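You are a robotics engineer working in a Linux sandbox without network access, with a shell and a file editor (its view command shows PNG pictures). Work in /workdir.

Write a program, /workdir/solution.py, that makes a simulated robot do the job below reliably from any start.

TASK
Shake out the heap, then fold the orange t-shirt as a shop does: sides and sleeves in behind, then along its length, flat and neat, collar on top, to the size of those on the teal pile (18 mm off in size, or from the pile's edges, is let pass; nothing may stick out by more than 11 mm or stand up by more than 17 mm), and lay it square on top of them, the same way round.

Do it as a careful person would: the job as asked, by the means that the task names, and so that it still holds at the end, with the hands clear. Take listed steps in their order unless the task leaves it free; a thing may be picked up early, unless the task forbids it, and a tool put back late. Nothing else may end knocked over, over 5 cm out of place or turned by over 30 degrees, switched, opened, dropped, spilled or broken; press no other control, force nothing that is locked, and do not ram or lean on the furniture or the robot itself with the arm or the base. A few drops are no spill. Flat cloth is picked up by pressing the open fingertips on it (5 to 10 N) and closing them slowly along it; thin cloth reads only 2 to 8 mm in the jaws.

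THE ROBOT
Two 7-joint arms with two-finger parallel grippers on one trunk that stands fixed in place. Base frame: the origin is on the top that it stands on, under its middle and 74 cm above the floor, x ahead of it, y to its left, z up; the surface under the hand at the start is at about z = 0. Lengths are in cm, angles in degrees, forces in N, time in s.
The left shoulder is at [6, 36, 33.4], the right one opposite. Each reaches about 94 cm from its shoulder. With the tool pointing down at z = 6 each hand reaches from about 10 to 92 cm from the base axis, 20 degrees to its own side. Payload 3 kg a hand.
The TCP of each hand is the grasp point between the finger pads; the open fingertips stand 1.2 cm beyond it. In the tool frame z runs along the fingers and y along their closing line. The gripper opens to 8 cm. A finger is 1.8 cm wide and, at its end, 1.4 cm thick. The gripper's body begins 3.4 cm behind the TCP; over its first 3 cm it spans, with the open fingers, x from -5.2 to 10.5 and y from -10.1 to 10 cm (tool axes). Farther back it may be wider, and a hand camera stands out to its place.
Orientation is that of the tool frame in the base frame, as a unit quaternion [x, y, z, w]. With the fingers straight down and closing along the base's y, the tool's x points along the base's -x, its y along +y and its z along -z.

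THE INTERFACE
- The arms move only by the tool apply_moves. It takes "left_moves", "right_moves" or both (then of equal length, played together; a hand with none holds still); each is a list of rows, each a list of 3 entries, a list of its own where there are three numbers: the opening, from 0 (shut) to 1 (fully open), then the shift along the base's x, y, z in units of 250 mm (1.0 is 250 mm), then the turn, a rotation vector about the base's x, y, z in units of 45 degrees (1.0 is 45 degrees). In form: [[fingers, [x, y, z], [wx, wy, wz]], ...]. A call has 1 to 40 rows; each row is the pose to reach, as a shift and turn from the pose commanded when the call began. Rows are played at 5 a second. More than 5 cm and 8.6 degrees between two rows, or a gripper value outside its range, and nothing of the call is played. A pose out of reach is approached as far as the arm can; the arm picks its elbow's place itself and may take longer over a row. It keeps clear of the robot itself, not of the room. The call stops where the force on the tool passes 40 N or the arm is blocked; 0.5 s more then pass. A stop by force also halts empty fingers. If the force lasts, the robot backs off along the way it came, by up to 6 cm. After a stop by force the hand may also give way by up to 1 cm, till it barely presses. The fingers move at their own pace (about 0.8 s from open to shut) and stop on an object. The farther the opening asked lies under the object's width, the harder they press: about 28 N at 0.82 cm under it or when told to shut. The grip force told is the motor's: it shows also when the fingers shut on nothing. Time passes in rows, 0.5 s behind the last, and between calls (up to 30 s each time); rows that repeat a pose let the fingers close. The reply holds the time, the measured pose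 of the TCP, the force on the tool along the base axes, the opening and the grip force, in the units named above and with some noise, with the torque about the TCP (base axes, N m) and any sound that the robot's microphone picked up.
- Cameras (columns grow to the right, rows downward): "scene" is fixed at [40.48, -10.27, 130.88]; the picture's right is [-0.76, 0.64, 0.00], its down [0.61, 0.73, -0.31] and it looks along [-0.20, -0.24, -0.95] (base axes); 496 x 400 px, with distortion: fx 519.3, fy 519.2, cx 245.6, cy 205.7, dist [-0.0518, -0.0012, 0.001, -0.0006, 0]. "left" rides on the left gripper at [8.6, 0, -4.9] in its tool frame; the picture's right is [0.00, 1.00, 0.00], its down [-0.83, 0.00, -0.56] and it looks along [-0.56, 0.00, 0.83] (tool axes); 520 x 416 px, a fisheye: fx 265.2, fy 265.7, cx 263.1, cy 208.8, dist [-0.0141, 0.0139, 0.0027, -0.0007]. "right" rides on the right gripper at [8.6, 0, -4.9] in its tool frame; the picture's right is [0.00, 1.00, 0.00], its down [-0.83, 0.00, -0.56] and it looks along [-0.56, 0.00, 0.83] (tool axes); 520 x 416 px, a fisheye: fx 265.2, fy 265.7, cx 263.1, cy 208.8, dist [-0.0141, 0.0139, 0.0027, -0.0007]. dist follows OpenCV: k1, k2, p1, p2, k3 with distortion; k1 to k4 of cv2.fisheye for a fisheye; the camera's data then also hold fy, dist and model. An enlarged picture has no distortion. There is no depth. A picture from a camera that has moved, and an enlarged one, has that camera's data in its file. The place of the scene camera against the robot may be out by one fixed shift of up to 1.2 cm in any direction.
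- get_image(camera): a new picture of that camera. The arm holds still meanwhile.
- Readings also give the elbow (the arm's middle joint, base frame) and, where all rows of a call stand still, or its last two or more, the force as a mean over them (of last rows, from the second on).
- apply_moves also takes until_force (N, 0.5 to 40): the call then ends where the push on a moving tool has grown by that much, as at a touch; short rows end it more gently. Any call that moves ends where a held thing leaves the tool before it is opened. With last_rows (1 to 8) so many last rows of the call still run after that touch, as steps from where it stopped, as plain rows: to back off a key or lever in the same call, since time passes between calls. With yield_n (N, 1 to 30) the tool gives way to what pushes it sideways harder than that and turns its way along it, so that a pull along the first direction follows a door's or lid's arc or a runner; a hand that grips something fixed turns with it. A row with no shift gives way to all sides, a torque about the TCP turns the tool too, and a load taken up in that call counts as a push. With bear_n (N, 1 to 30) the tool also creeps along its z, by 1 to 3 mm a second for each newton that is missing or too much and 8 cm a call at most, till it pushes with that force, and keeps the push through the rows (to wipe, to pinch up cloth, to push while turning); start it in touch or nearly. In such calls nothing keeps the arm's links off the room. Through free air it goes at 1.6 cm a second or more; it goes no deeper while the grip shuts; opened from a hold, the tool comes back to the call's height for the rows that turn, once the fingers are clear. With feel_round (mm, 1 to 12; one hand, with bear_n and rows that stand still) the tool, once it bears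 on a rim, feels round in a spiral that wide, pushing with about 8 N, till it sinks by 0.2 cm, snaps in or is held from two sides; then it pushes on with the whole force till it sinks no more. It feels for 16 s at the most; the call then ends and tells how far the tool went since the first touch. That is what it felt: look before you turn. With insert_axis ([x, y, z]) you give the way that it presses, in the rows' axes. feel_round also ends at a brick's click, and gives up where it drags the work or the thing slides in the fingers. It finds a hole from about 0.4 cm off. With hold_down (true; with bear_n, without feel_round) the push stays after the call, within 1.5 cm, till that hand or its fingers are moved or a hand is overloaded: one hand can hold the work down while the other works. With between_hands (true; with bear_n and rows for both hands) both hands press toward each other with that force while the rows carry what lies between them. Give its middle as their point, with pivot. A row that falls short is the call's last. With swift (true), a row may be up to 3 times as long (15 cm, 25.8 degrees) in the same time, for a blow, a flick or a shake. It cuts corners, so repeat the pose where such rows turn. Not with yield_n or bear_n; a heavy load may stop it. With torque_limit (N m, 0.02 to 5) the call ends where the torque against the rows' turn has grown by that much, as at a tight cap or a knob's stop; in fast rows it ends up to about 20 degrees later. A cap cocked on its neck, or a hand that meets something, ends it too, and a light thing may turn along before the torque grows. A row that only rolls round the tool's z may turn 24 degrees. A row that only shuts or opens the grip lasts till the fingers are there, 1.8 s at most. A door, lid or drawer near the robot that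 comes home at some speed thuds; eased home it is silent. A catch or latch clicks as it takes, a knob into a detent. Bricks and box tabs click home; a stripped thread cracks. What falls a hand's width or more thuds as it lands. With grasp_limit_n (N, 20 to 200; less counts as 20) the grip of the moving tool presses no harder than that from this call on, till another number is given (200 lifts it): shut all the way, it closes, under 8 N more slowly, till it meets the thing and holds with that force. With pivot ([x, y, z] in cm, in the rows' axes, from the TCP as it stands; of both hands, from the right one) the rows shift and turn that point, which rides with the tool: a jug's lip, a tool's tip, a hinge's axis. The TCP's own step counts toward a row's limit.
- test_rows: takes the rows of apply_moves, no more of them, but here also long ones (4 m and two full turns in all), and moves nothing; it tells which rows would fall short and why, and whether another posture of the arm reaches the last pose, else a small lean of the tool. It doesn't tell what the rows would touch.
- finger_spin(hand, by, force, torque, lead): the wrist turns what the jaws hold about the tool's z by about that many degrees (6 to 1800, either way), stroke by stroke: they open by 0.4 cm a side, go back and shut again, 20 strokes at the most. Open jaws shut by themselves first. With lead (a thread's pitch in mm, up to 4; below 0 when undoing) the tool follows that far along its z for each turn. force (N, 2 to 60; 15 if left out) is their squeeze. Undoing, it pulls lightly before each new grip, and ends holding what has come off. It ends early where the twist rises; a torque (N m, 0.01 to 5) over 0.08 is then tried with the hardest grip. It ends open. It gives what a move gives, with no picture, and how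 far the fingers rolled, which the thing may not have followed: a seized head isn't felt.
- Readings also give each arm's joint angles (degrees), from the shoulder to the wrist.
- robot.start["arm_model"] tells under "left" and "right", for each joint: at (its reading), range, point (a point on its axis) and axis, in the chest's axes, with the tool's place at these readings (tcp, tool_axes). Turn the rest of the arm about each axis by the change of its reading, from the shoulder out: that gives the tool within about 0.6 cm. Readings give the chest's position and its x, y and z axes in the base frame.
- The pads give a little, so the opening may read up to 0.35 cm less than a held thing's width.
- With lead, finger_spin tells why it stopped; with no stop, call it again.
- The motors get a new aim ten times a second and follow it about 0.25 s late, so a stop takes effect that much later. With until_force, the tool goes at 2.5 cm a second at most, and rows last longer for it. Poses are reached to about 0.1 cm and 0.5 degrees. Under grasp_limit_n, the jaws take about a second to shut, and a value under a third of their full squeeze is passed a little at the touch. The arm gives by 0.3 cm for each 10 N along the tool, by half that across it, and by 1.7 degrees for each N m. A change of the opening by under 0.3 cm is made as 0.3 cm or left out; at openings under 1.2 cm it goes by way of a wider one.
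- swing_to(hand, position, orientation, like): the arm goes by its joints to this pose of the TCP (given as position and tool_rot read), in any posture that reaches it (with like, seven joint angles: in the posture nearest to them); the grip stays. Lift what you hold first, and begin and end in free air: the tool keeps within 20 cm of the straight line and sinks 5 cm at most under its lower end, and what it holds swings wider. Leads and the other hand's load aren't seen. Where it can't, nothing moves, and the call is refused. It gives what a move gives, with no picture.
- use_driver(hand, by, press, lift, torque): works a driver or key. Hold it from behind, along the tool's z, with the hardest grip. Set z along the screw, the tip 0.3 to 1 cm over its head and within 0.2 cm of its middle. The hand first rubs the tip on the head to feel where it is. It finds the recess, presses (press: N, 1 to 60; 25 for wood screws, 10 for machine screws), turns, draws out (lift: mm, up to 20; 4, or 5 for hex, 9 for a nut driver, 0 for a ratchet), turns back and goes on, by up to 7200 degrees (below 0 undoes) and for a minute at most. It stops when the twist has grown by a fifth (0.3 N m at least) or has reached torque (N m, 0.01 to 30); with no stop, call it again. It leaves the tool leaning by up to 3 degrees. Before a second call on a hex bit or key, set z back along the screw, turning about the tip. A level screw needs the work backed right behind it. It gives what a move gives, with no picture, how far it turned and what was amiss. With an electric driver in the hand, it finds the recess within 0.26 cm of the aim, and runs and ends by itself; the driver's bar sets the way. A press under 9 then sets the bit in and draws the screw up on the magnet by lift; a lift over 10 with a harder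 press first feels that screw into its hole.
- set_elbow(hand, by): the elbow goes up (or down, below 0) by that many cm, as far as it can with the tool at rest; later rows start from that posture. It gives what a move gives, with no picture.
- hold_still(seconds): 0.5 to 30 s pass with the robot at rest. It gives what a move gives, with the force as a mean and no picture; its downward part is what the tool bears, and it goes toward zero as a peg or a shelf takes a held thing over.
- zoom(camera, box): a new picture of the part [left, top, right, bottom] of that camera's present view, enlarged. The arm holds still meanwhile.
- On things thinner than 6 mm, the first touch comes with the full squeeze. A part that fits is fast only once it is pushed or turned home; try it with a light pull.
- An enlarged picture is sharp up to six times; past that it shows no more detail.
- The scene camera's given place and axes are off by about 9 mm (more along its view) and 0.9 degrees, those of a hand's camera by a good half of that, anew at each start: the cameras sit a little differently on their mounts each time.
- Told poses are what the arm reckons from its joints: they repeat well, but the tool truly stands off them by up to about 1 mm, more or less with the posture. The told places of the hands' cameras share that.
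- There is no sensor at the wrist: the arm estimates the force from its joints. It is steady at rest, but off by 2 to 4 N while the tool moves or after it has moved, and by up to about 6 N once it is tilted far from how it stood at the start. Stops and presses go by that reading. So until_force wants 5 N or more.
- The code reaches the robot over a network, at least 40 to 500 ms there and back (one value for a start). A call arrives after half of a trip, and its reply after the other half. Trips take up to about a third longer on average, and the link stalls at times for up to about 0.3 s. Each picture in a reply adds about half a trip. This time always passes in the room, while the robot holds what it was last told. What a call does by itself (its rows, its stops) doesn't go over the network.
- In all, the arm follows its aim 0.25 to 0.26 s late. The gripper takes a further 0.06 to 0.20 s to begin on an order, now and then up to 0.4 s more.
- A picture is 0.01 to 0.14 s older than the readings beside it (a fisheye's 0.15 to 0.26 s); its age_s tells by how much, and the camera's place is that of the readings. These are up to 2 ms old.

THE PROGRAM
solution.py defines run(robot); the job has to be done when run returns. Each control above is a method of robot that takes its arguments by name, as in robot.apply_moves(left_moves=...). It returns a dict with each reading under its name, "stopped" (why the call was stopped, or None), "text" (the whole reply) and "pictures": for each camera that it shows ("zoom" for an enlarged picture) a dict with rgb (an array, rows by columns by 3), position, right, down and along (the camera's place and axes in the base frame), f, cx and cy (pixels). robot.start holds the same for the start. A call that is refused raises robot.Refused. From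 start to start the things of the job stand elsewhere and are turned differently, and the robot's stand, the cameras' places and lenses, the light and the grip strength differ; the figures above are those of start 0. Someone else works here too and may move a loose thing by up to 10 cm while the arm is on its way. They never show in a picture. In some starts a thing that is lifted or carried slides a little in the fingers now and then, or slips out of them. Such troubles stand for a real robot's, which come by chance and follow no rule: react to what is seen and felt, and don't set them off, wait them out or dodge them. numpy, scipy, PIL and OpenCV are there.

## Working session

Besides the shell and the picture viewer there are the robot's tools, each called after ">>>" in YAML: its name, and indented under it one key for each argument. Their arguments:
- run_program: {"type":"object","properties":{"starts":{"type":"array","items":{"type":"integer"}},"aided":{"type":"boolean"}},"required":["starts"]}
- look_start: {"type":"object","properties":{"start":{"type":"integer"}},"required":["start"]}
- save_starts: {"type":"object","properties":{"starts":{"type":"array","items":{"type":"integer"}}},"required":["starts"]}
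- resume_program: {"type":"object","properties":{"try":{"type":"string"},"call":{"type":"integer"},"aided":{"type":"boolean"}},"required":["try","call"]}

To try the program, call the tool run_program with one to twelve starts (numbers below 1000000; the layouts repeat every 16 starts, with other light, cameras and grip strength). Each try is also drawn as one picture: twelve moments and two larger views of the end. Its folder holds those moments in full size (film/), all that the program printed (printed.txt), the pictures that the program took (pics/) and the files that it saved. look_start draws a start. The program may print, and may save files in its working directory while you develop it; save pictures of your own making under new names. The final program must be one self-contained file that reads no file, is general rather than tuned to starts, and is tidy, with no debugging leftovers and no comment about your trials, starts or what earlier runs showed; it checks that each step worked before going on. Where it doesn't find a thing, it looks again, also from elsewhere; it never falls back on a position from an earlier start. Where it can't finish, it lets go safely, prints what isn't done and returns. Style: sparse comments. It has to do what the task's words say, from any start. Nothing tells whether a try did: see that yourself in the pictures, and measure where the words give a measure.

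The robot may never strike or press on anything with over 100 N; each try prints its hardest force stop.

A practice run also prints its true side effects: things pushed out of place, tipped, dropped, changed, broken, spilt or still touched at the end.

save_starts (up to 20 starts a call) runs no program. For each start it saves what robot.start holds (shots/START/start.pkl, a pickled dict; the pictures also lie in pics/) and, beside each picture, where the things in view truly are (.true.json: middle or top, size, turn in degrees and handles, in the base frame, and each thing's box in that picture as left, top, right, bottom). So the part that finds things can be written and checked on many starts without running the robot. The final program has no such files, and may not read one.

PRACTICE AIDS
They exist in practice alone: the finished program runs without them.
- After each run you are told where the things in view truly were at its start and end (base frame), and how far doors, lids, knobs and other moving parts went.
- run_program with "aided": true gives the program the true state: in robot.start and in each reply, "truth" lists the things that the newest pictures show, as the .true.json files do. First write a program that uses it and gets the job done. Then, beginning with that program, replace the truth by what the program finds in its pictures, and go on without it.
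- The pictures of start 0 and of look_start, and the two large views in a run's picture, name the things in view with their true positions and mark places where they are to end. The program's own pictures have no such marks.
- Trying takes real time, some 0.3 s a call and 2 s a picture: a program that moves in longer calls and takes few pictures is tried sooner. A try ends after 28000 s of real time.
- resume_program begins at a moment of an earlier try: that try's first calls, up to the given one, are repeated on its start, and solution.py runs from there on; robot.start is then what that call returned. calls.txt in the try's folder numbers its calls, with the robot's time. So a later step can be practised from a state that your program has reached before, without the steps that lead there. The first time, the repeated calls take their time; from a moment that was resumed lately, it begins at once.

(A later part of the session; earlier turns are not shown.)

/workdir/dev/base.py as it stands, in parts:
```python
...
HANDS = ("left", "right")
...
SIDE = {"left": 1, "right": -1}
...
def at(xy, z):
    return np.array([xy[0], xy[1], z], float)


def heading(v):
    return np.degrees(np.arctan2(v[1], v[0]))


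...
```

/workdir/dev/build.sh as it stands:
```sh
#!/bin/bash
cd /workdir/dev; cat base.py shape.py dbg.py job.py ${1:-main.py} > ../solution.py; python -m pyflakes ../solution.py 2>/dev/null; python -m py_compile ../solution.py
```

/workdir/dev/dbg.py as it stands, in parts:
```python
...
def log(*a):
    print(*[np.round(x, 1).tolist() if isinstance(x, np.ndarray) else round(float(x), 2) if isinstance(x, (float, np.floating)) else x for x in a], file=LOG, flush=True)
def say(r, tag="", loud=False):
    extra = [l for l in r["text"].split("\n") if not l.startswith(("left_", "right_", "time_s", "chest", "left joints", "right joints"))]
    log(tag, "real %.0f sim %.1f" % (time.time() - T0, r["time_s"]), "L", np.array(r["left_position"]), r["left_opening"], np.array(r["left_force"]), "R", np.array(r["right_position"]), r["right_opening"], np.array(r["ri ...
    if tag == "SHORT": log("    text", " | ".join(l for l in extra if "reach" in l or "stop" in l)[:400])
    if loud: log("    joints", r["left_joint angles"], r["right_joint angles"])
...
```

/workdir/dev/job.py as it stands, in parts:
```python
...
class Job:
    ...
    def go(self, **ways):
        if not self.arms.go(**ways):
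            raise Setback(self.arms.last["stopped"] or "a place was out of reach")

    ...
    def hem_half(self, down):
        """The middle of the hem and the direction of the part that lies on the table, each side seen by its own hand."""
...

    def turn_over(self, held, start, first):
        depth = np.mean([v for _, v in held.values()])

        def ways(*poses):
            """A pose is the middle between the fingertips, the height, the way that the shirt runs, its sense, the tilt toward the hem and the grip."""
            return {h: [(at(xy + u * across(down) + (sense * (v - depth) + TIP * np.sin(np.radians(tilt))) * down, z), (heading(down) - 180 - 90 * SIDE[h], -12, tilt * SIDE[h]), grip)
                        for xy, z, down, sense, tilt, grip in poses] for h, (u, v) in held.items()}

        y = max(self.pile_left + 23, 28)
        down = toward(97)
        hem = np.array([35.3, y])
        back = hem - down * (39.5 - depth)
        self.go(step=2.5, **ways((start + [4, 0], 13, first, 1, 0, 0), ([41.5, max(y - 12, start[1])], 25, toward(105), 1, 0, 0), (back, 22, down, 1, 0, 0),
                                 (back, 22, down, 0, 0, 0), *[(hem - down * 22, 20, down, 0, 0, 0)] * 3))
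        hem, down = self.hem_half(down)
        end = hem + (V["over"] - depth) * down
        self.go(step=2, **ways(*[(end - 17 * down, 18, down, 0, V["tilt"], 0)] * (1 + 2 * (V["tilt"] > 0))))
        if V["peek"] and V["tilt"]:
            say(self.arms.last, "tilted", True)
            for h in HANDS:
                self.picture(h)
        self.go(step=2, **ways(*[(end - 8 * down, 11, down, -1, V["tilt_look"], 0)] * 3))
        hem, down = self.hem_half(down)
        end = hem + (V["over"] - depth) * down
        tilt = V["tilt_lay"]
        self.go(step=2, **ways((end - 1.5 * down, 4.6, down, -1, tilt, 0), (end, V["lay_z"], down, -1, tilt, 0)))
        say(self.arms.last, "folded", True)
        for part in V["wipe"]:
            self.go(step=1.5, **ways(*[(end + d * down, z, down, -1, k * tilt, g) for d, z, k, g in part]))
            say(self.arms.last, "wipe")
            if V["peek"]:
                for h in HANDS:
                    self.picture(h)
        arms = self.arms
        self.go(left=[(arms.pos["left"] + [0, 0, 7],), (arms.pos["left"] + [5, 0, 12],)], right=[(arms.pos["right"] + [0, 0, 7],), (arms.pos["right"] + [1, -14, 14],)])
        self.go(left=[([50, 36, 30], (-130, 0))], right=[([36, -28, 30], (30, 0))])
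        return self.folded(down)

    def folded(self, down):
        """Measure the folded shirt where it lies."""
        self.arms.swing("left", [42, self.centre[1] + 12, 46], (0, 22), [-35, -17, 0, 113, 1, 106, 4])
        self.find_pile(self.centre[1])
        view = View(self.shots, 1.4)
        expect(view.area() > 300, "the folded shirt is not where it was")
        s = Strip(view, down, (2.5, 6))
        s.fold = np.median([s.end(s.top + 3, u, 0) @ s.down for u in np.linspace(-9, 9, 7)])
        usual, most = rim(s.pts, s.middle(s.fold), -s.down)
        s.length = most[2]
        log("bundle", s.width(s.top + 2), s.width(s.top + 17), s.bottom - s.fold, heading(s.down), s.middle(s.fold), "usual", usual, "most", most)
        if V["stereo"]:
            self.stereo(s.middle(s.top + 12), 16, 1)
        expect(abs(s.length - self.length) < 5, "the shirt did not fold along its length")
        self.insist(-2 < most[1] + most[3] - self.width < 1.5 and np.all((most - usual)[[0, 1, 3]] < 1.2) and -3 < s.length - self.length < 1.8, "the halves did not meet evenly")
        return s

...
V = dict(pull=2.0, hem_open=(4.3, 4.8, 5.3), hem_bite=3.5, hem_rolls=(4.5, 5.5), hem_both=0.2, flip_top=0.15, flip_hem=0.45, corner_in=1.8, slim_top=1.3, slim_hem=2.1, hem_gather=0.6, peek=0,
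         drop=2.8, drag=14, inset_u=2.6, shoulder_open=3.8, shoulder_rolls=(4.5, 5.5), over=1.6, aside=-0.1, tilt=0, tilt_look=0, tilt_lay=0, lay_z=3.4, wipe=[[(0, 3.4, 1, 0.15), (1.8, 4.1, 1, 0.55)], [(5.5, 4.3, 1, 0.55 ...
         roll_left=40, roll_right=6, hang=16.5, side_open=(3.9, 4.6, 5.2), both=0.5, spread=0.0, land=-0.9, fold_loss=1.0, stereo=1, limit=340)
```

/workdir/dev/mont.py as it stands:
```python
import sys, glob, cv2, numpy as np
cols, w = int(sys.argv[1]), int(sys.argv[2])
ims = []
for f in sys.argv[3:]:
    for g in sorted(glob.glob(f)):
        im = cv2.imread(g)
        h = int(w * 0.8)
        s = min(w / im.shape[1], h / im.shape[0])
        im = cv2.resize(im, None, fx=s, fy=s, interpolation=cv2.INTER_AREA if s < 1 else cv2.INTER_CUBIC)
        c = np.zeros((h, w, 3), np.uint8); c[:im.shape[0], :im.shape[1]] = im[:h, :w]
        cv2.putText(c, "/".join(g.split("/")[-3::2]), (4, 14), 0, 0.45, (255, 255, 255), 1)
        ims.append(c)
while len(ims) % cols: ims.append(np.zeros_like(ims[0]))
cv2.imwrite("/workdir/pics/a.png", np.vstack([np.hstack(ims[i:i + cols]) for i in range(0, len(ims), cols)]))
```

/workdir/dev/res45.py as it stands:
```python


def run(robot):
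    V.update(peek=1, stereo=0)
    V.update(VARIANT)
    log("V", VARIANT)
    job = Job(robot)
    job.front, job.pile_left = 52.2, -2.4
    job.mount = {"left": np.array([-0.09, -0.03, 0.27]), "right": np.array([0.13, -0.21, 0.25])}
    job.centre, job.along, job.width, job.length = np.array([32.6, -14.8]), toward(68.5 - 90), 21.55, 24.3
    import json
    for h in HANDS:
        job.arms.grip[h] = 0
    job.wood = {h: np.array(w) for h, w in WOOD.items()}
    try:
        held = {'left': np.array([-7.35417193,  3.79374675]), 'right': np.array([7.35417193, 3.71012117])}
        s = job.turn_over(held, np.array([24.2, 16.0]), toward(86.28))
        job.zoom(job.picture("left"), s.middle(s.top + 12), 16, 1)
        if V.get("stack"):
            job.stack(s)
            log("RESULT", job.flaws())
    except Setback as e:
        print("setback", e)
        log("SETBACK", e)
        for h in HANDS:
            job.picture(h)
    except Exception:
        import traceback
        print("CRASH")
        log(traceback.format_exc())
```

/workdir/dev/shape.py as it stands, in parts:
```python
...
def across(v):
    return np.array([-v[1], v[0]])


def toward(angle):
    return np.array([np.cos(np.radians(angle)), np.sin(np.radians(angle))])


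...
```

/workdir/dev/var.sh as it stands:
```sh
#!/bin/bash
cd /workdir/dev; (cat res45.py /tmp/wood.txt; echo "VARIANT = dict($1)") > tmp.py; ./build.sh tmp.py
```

View /workdir/pics/a.png

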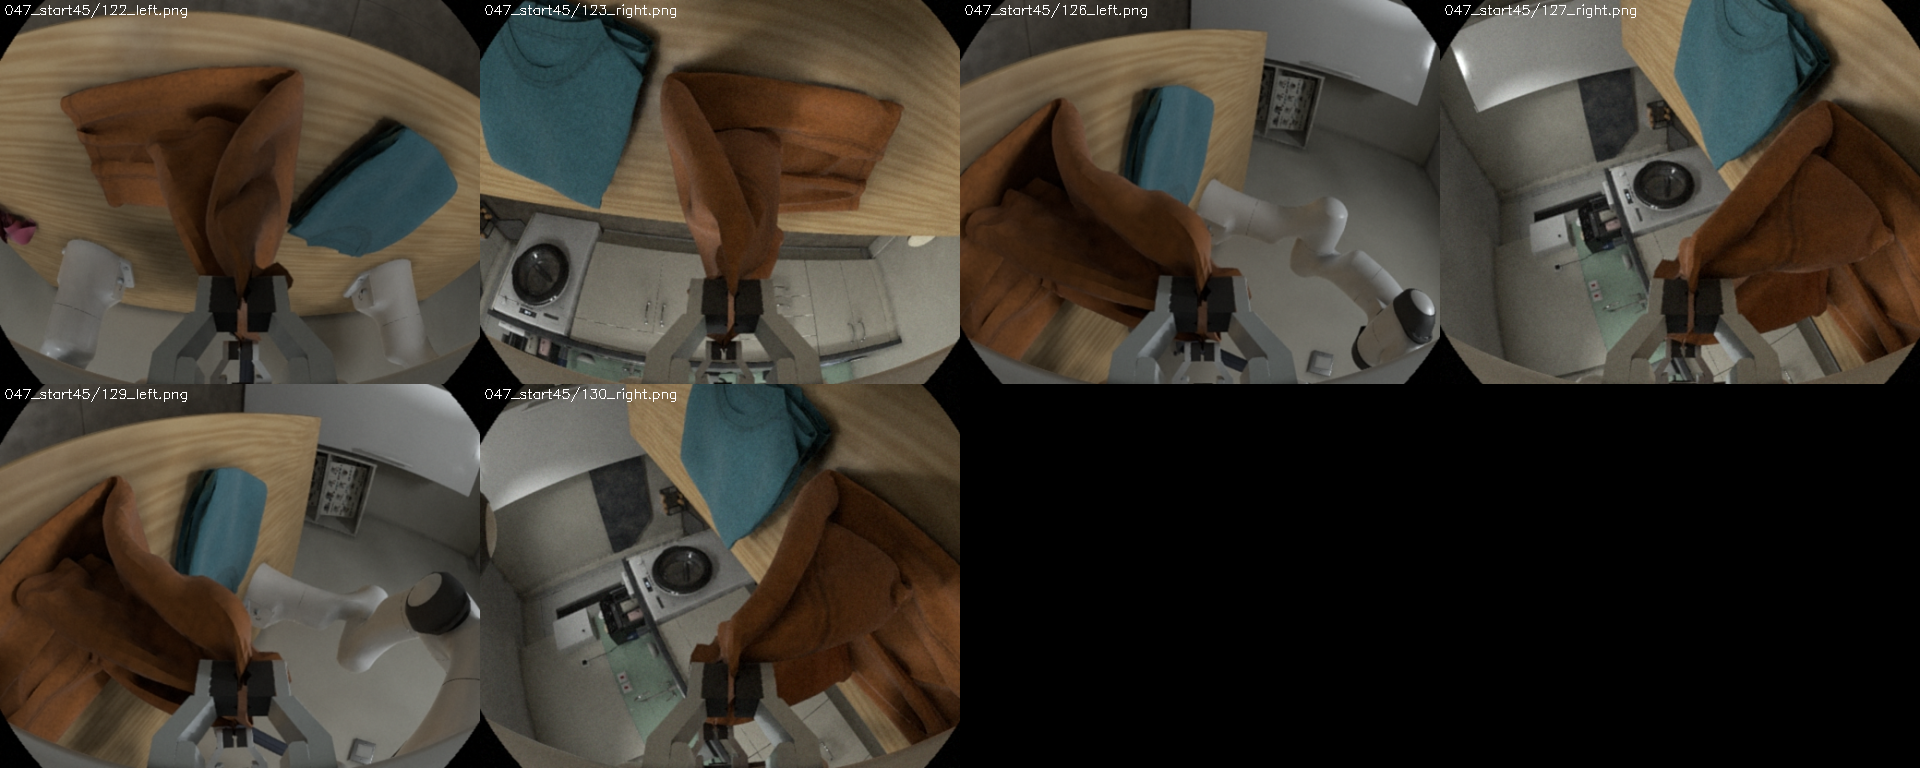

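```bash
cd /workdir/dev; python - <<'E'
s=open('job.py').read()
a=s.index("    def turn_over(self, held, start, first):"); b=s.index("    def folded(self, down):")
new='''    def turn_over(self, held, start, first):
        depth = np.mean([v for _, v in held.values()])

        def ways(*poses):
            """A pose is the middle between the hands, their height, the way that the shirt runs, its sense and the grip."""
            return {h: [(at(xy + u * across(down) + sense * (v - depth) * down, z), (heading(down) - 180 - 90 * SIDE[h], -12), grip)
                        for xy, z, down, sense, grip in poses] for h, (u, v) in held.items()}

        y = max(self.pile_left + 23, 28)
        down = toward(97)
        hem = np.array([35.3, y])
        back = hem - down * (39.5 - depth)
        self.go(step=2.5, **ways((start + [4, 0], 13, first, 1, 0), ([41.5, max(y - 12, start[1])], 25, toward(105), 1, 0), (back, 22, down, 1, 0),
                                 (back, 22, down, 0, 0), *[(hem - down * 22, 20, down, 0, 0)] * 3))
        hem, down = self.hem_half(down)
        end = hem + (V["over"] - depth) * down
        self.go(step=2, **ways((end - 17 * down, 18, down, 0, 0), *[(end - 8 * down, 11, down, -1, 0)] * 3))
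        hem, down = self.hem_half(down)
        end = hem + (V["over"] - depth) * down
        self.go(step=2, **ways((end - 1.5 * down, 4.6, down, -1, 0), (end, 3.4, down, -1, 0)))
        say(self.arms.last, "folded", True)
        self.go(step=1.5, **ways(*[(end + d * down, z, down, -1, grip) for d, z, grip in V["wipe"]]))
        neck = end + depth * down
        self.arms.go(step=2.5, **{h: [(at(neck + d * down - SIDE[h] * V["neck_u"] * across(down), z), (heading(down) - 180 - 90 * SIDE[h], V["neck_lean"]), 0.2)
                                      for d, z in V["stroke"]] for h in HANDS})
        say(self.arms.last, "stroked", True)
        arms = self.arms
        self.go(left=[(arms.pos["left"] + [5, 0, 8],)], right=[(arms.pos["right"] + [-1, -4, 8],)])
        self.go(left=[([50, 36, 30], (-130, 0), 0.5)], right=[([36, -28, 30], (30, 0), 0.5)])
        return self.folded(down)

'''
s=s[:a]+new+s[b:]
s=s.replace("tilt=0, tilt_look=0, tilt_lay=0, lay_z=3.4, wipe=[[(0, 3.4, 1, 0.15), (1.8, 4.1, 1, 0.55)], [(5.5, 4.3, 1, 0.55)]],",
 "wipe=[(0, 3.4, 0.15), (1.8, 4.1, 0.55), (6, 4.2, 0.55), (7, 8, 0.55)], neck_u=5.4, neck_lean=-20, stroke=[(0, 9), (-9, 8), (-9, 4.1), (-4, 3.8), (3, 3.6), (4, 7)],")
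open('job.py','w').write(s)
E
./var.sh "stack=1"
```

```text
(no output)
```

>>> resume_program:
  try: "045_start45"
  call: 94
  aided: true

```text
start 45: the program ran to its end; ended at 252 s after 44 calls; force stops 0; side effects: none; picture: runs/048_start45/film.png
truly, at the start (base frame, cm): orange t-shirt middle [26.2, -45.4, 3.6], its own corners (two of the hem, then the upper outer ends) [[26.6, -38.1, 0.3], [28.3, -46.6, 2.0], [16.1, -47.0, 0.1], [33.9, -40.0, 0.1]], the middle of its top edge [21.4, -54.7, 0.3], 17% lying open; folded teal t-shirt middle [32.9, -14.5, 3.1], turned 70.0 degrees; folded teal t-shirt middle [31.9, -14.7, 1.0], turned 67.0 degrees
truly, at the end (base frame, cm): orange t-shirt middle [36.2, -13.3, 6.3], its own corners (two of the hem, then the upper outer ends) [[39.5, -7.7, 4.3], [29.6, -4.6, 4.3], [35.4, -7.4, 7.4], [35.9, -21.4, 5.1]], the middle of its top edge [24.2, -9.9, 4.3], 24% lying open; folded teal t-shirt middle [32.9, -14.5, 3.1], turned 70.0 degrees; folded teal t-shirt middle [31.9, -14.7, 1.0], turned 67.0 degrees
```

```bash
cd /workdir/runs; R=048_start45; cut -c1-330 $R/log.txt; ls $R/pics/*.png; python ../dev/mont.py 3 620 "$R/pics/*zoom.png"
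```

```text
V {'stack': 1}
   truth [[33.4, 25.2, 1.2], [38.6, 25.1, 1.8], [42.8, 14.3, 7.6], [35.8, 8.6, 3.4], [38.0, 4.7, 18.3]] open 0.27 top 19.8
   truth [[33.4, 25.2, 1.2], [38.6, 25.1, 1.8], [44.8, 13.8, 7.6], [35.7, 9.2, 3.4], [38.0, 4.7, 18.3]] open 0.27 top 19.8
hem [[44.7, 27.9], [27.0, 26.0]] [22.9, 22.8] [np.float64(98.7), np.float64(94.1)] 17.75
   truth [[33.4, 25.1, 1.3], [38.7, 25.1, 1.8], [43.3, 15.6, 1.3], [35.8, 9.7, 1.5], [36.9, 15.4, 9.5]] open 0.26 top 10.9
   truth [[33.4, 25.1, 1.3], [38.7, 25.1, 1.8], [43.3, 15.6, 1.3], [35.8, 9.7, 1.5], [36.9, 15.4, 9.5]] open 0.26 top 10.9
hem [[44.9, 27.4], [27.0, 25.8]] [23.6, 22.8] [np.float64(98.6), np.float64(91.3)] 17.9
folded real 135 sim 191.3 L [43.4, 25.0, 3.4] 0.39 [-1.7, -0.8, 3.4] R [28.8, 23.9, 3.4] 0.27 [0.9, -1.4, 1.3] 
    joints [-38.3, 27.8, 45.1, 146.9, -36.0, 29.9, -135.9] [75.1, 40.9, -5.3, 108.0, -15.8, 27.4, 80.2]
stroked real 196 sim 198.8 L [40.9, 32.6, 7.0] 1.6 [-0.4, 0.5, -1.1] R [30.1, 31.7, 6.9] 1.6 [0.8, 0.0, -0.5] 
    joints [-14.8, 10.2, 18.2, 151.6, 0.2, 38.1, -171.5] [80.3, 47.5, -8.7, 90.2, -20.3, 37.5, 85.5]
swing real 211 sim 208.7 L [42.0, -2.8, 46.0] 3.98 [0.6, 0.2, 0.9] R [36.0, -28.0, 30.0] 3.98 [0.9, 1.2, -0.2] 
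    joints [6.0, 6.0, 37.5, 92.3, 11.4, 98.8, 44.0] [49.3, -49.5, -33.0, 160.2, -26.6, 67.1, 7.4]
   truth [[33.2, 27.2, 1.2], [37.6, 27.1, 0.8], [43.2, 18.1, 0.9], [35.7, 12.7, 1.5], [35.7, 27.1, 0.8]] open 0.25 top 4.2
pile [32.6, -14.7] [21.1, 23.4] 68.2 [2.9, 10.0]
bundle 19.92 19.77 23.66 97.57 [38.0, 5.6] usual [0.1, 9.9, 22.6, 9.9] most [0.3, 10.1, 23.8, 10.1]
   truth [[33.2, 27.2, 1.2], [37.6, 27.1, 0.8], [43.2, 18.1, 0.9], [35.7, 12.7, 1.5], [35.7, 27.1, 0.8]] open 0.25 top 4.2
   truth [[33.2, 27.2, 1.2], [37.6, 27.1, 0.8], [43.2, 18.1, 0.9], [35.7, 12.7, 1.5], [35.7, 27.1, 0.8]] open 0.25 top 4.2
side left -0.13 -0.05 17
down real 238 sim 217.4 L [44.1, 23.1, 1.9] 3.98 [-1.3, 0.5, 4.1] R [34.0, -4.0, 28.0] 3.98 [0.6, -1.0, -0.6] 
edge real 256 sim 219.3 L [43.1, 22.9, 2.0] 0.66 [0.7, 1.1, 5.2] R [34.0, -4.0, 28.0] 3.98 [0.5, -1.0, -0.5] 
up real 273 sim 220.3 L [43.0, 22.9, 3.9] 0.66 [-1.7, 1.2, 0.5] R [34.0, -4.0, 28.0] 3.98 [0.5, -0.9, -0.4] 
   truth [[33.2, 27.2, 1.2], [37.8, 27.2, 0.7], [43.3, 18.4, 1.8], [35.9, 12.8, 1.4], [36.1, 27.1, 0.9]] open 0.24 top 5.7
   truth [[33.1, 27.3, 1.2], [37.9, 27.2, 0.7], [42.6, 18.4, 3.0], [35.9, 12.8, 1.4], [36.1, 27.0, 0.7]] open 0.24 top 6.7
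side right -0.33 -0.05 17
down real 368 sim 225.8 L [42.6, 22.9, 5.2] 0.66 [-0.4, 0.4, 0.3] R [27.6, 20.9, 1.9] 3.98 [0.4, 1.1, 1.9] 
edge real 399 sim 227.8 L [42.6, 22.9, 5.2] 0.66 [-0.6, 0.5, 0.3] R [28.8, 21.1, 2.0] 0.51 [-0.1, 0.2, 3.7] 
up real 413 sim 228.8 L [42.6, 22.9, 5.2] 0.66 [-0.5, 0.4, 0.4] R [28.8, 21.0, 3.9] 0.51 [0.7, 0.2, 0.1] 
   truth [[32.9, 27.2, 1.3], [37.8, 27.2, 0.7], [42.6, 18.4, 2.9], [35.9, 12.9, 1.4], [35.8, 26.8, 0.7]] open 0.23 top 6.7
over real 511 sim 235.5 L [45.8, -11.7, 26.0] 0.66 [-1.3, 0.2, -1.3] R [40.4, -25.4, 26.0] 0.51 [0.0, 1.2, -1.5] 
    joints [10.0, 17.3, 34.5, 116.0, 42.1, 47.1, -9.9] [76.8, -64.9, -66.4, 156.7, -50.2, 64.5, -106.8]
elbow real 537 sim 237.4 L [45.8, -11.7, 26.0] 0.66 [-0.7, 0.1, -0.2] R [40.4, -25.3, 26.0] 0.51 [1.0, 0.6, -0.5] 
    joints [10.2, 17.1, 34.4, 116.3, 41.9, 46.5, -9.5] [33.5, -31.5, -22.4, 160.7, 2.8, 45.4, -146.7]
stacked real 592 sim 241.4 L [31.4, -5.9, 7.0] 0.66 [-0.4, -0.1, 4.6] R [26.1, -19.5, 6.9] 0.51 [1.8, 1.0, -1.5] 
    joints [9.6, 28.4, 41.4, 137.5, 60.7, 25.4, -35.7] [-4.0, -3.7, 49.2, 172.8, 62.2, 19.3, -174.3]
   truth [[39.5, -7.7, 4.3], [29.6, -4.6, 4.3], [35.4, -7.4, 7.4], [35.9, -21.4, 5.1], [24.2, -9.9, 4.3]] open 0.24 top 9.9
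   truth [[39.5, -7.7, 4.3], [29.6, -4.6, 4.3], [35.4, -7.4, 7.4], [35.9, -21.4, 5.1], [24.2, -9.9, 4.3]] open 0.24 top 9.9
END usual [11.9, 11.8, 10.3, 8.5] most [12.2, 13.8, 11.1, 8.7] h50 8.15 max 9.98 neck 1.0
RESULT ['it is not square on the pile', 'a part sticks out']
048_start45/pics/122_left.png
048_start45/pics/123_right.png
048_start45/pics/126_left.png
048_start45/pics/127_right.png
048_start45/pics/136_left.png
048_start45/pics/137_zoom.png
048_start45/pics/138_left.png
048_start45/pics/139_zoom.png
048_start45/pics/143_left.png
048_start45/pics/147_left.png
048_start45/pics/150_right.png
048_start45/pics/155_right.png
048_start45/pics/165_left.png
048_start45/pics/166_zoom.png
048_start45/pics/168_left.png
048_start45/pics/169_zoom.png
```

View /workdir/pics/a.png

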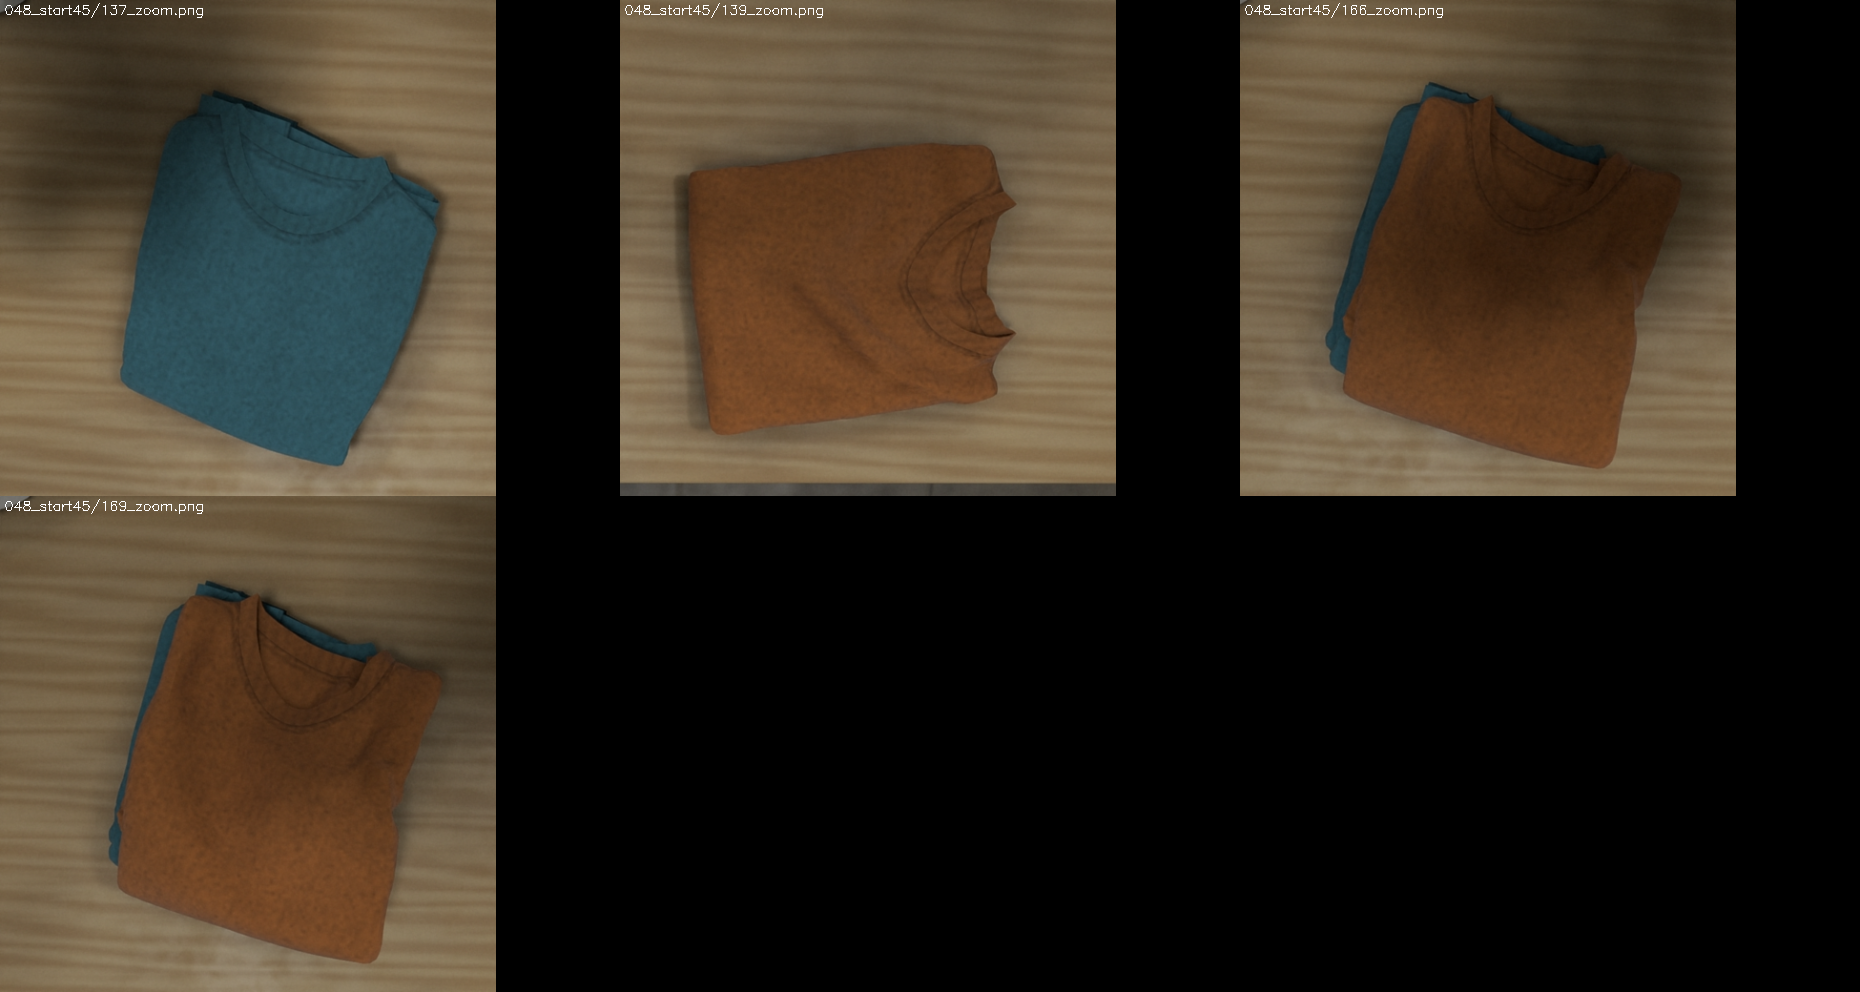

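```bash
cd /workdir/runs; R=048_start45; python ../dev/mont.py 3 620 $R/pics/147_left.png $R/pics/150_right.png $R/pics/155_right.png $R/film/09*.png $R/film/10*.png $R/film/11*.png; ls $R/film
```

```text
00_178s.png
01_189s.png
02_189s.png
03_200s.png
04_200s.png
05_214s.png
06_214s.png
07_226s.png
08_226s.png
09_241s.png
10_241s.png
11_252s.png
```

View /workdir/pics/a.png

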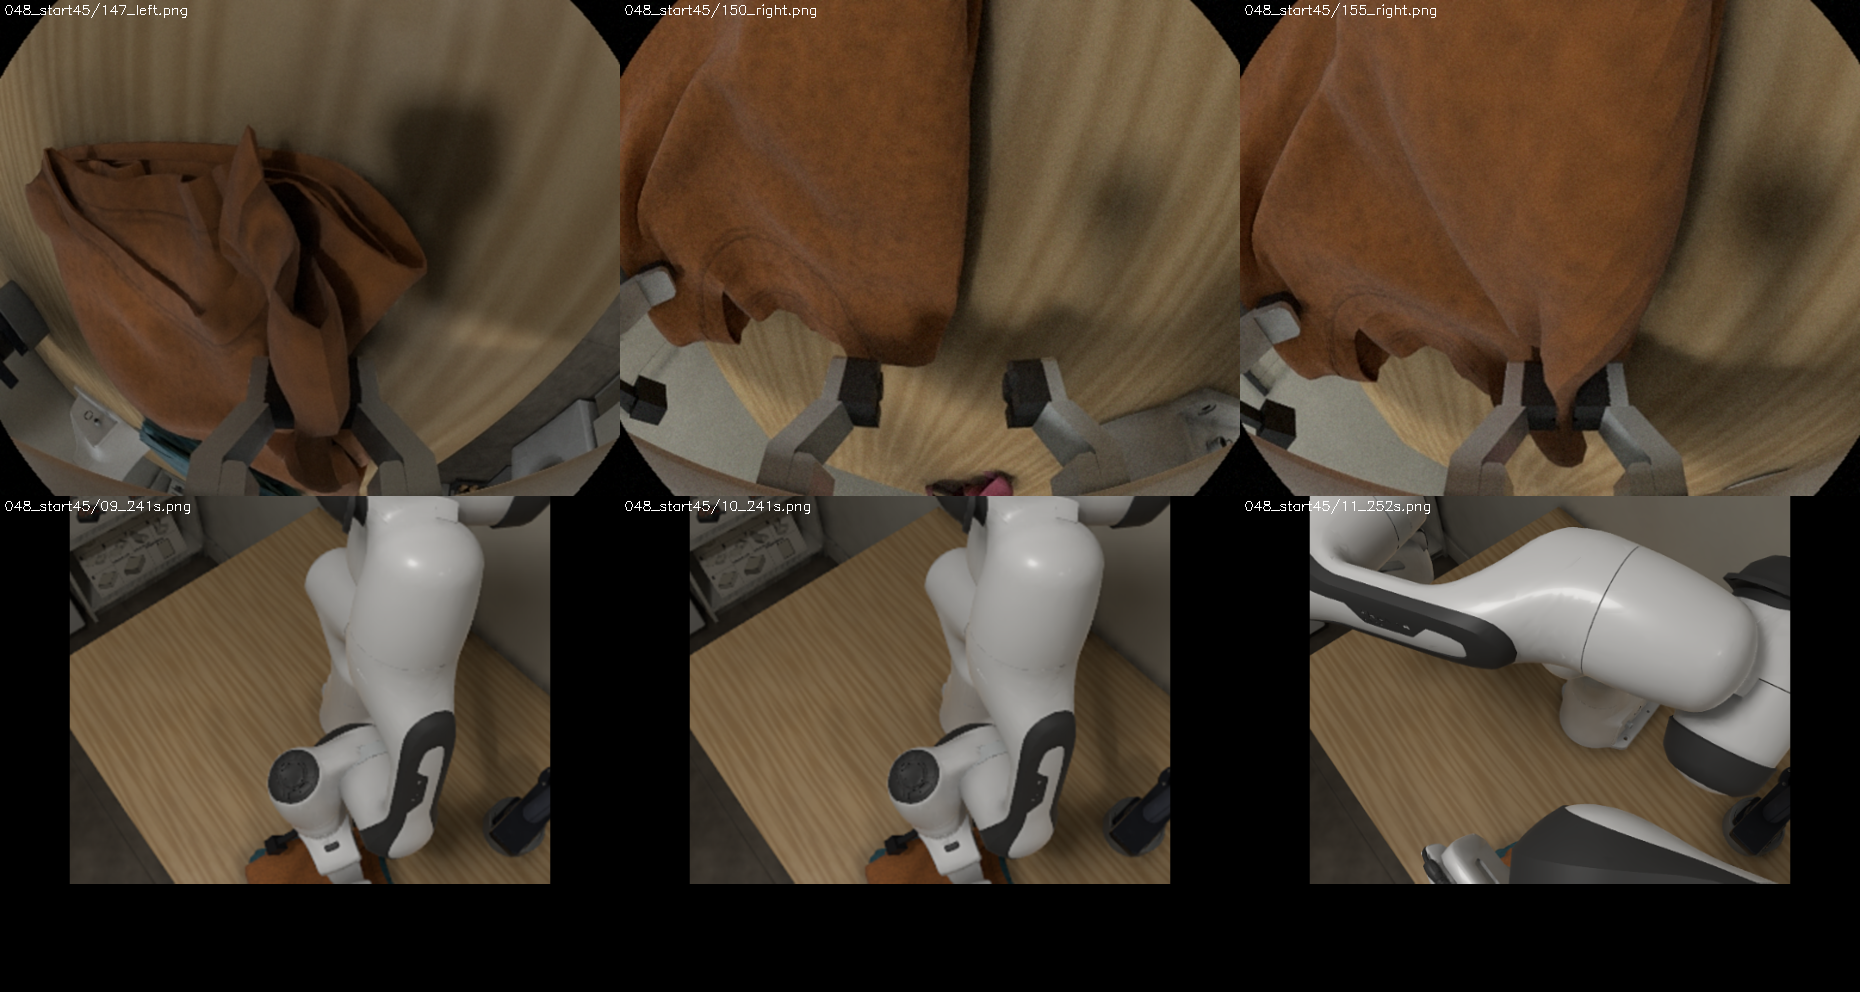

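```bash
cd /workdir/runs; ls -d 04[0-5]_* | tr '\n' ' '; cat > ../dev/grips.py <<'E'
import sys,glob,re,numpy as np
def nums(l): return [float(x) for x in re.findall(r'-?\d+\.?\d*',l.replace('np.float64',''))]
for d in sorted(sum([glob.glob('/workdir/runs/'+g) for g in sys.argv[1:]],[])):
    try: L=open(d+'/log.txt').read().split('\n')
    except: continue
    hem=None;out=[];side=None
    for i,l in enumerate(L):
        if l.startswith('hem [['): hem=nums(l)
        if l.startswith('side ') and hem: side=l.split()[1]; rec=[side[0].upper()]
        elif side and l.startswith(('down','edge','up')):
            n=nums(l); k=2 if side=='left' else 9
            p,o,f=np.array(n[k:k+3]),n[k+3],n[k+6]
            if l.startswith('down'):
                c=np.array(hem[0:2] if side=='left' else hem[2:4]); a=np.radians(hem[6] if side=='left' else hem[7])
                inw=np.array([-np.sin(a),np.cos(a)])*(1 if side=='left' else -1)
                pad=(p[:2]-c)@inw+o/2+0.25
                rec+=['open %.1f lowbite %.1f F %.0f'%(o,pad,f)]
            elif l.startswith('edge'): rec+=['%.2f F %.0f'%(o,f)]
            else: rec+=['up %.2f'%o]; out.append(' '.join(rec)); side=None
        if l.startswith('END'):
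            t=[x for x in L[:i] if x.startswith('   truth')]
            if t:
                t=nums(t[-1]); c=np.array(t[:15]).reshape(5,3)
                out.append('hem-neck %s top %.1f'%(np.linalg.norm(c[:2,:2]-c[4,:2],axis=1).round(1),t[-1]))
            break
    if out: print(d[-11:],' | '.join(out))
E
python ../dev/grips.py '04[0-5]_*' '048_*'
```

```text
040_start4 041_start4 042_start0 042_start1 042_start11 042_start12 042_start13 042_start14 042_start15 042_start2 042_start3 042_start6 042_start8 042_start9 043_start32 043_start33 043_start34 043_start35 043_start36 043_start37 043_start38 043_start39 043_start40 043_start41 043_start42 043_start47 044_start15 044_start3 044_start6 044_start9 045_start43 045_start44 045_start45 045_start46 045_start48 045_start49 045_start50 045_start51 045_start52 045_start53 045_start54 045_start57 043_start32 L open 4.0 lowbite 3.5 F 3 0.61 F 3 up 0.61 | R open 3.8 lowbite 3.5 F 3 0.72 F 5 up 0.72
043_start33 L open 3.9 lowbite 4.0 F 7 0.65 F 5 up 0.54 | R open 4.0 lowbite 3.7 F 3 0.70 F 3 up 0.68
043_start34 L open 4.0 lowbite 4.4 F 1 0.47 F 2 up 0.47 | L open 4.6 lowbite 5.0 F 2 0.76 F 2 up 0.72 | R open 4.0 lowbite 3.6 F 4 0.76 F 5 up 0.76
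043_start35 L open 4.0 lowbite 3.2 F 5 0.46 F 4 up 0.46 | L open 4.6 lowbite 4.5 F 4 0.82 F 6 up 0.76 | R open 4.0 lowbite 3.7 F 1 0.89 F 4 up 0.86
043_start36 L open 4.0 lowbite 3.6 F 3 0.68 F 2 up 0.64 | R open 4.0 lowbite 3.5 F 2 0.52 F 4 up 0.52
043_start38 L open 3.9 lowbite 4.0 F 3 0.66 F 3 up 0.62 | R open 4.0 lowbite 3.9 F 3 0.62 F 6 up 0.55
043_start40 L open 4.0 lowbite 4.0 F 3 0.66 F 4 up 0.66 | R open 4.0 lowbite 3.6 F 7 0.49 F 5 up 0.46 | R open 4.5 lowbite 4.2 F 5 0.73 F 6 up 0.69
043_start41 L open 4.0 lowbite 3.8 F 3 0.72 F 6 up 0.68 | R open 3.8 lowbite 4.0 F 1 0.72 F -0 up 0.72
043_start42 L open 4.0 lowbite 3.3 F 5 0.46 F 4 up 0.46 | L open 4.5 lowbite 4.4 F 4 0.68 F 4 up 0.65 | R open 4.0 lowbite 3.8 F 5 0.65 F 3 up 0.61
043_start47 L open 4.0 lowbite 3.5 F 5 0.79 F 6 up 0.75 | R open 3.9 lowbite 3.3 F 2 0.56 F 4 up 0.54
044_start15 hem-neck [17.4 10.6] top 13.2
/044_start3 hem-neck [17.4 10.6] top 13.2
/044_start6 hem-neck [17.4 10.6] top 13.2
/044_start9 hem-neck [17.4 10.6] top 13.2
045_start44 L open 4.0 lowbite 3.8 F 2 0.54 F 3 up 0.53 | R open 4.0 lowbite 3.8 F 4 0.85 F 2 up 0.82 | hem-neck [3.4 4. ] top 8.2
045_start45 L open 4.0 lowbite 3.9 F 5 0.66 F 4 up 0.66 | R open 4.0 lowbite 3.1 F 2 0.55 F 5 up 0.55 | hem-neck [3.4 1.6] top 8.7
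045_start46 L open 4.0 lowbite 3.8 F 0 0.70 F 4 up 0.68 | R open 4.0 lowbite 3.5 F 4 0.72 F 5 up 0.68 | hem-neck [4.4 3.8] top 8.1
045_start48 L open 3.8 lowbite 2.4 F 2 0.47 F 5 up 0.46 | L open 4.6 lowbite 3.4 F 1 0.70 F 3 up 0.68 | R open 3.9 lowbite 3.4 F 2 0.59 F 2 up 0.59 | hem-neck [ 5.7 10.2] top 10.2
045_start49 L open 4.0 lowbite 3.4 F 3 0.59 F 3 up 0.59 | R open 3.9 lowbite 3.6 F 4 0.78 F 6 up 0.78 | hem-neck [4.6 5.4] top 8.8
045_start50 L open 4.0 lowbite 3.5 F 4 0.62 F 4 up 0.53 | R open 4.0 lowbite 3.8 F 2 0.78 F 5 up 0.75 | hem-neck [3.9 2.7] top 8.4
045_start51 L open 3.8 lowbite 3.6 F 4 0.72 F 6 up 0.68 | R open 4.0 lowbite 2.7 F 1 0.57 F 2 up 0.57 | hem-neck [4.  6.2] top 8.9
045_start52 L open 4.0 lowbite 3.9 F 5 0.53 F 5 up 0.52 | R open 4.0 lowbite 3.3 F 3 0.66 F 1 up 0.64 | hem-neck [3.9 3.2] top 8.5
045_start53 L open 3.8 lowbite 2.7 F 3 0.53 F 4 up 0.49 | L open 4.6 lowbite 3.5 F 3 0.49 F 3 up 0.49 | L open 5.2 lowbite 4.0 F 3 0.49 F 4 up 0.49
045_start54 L open 3.9 lowbite 3.7 F 2 0.60 F 4 up 0.51 | R open 4.0 lowbite 3.4 F 3 0.69 F 5 up 0.66 | hem-neck [5.7 2.5] top 8.2
045_start57 L open 4.0 lowbite 3.5 F 4 0.65 F 4 up 0.62 | R open 3.8 lowbite 3.5 F 3 0.65 F 1 up 0.65 | hem-neck [1.8 4.4] top 9.4
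048_start45 L open 4.0 lowbite 3.7 F 4 0.66 F 5 up 0.66 | R open 4.0 lowbite 2.7 F 2 0.51 F 4 up 0.51 | hem-neck [15.5  7.6] top 9.9
```

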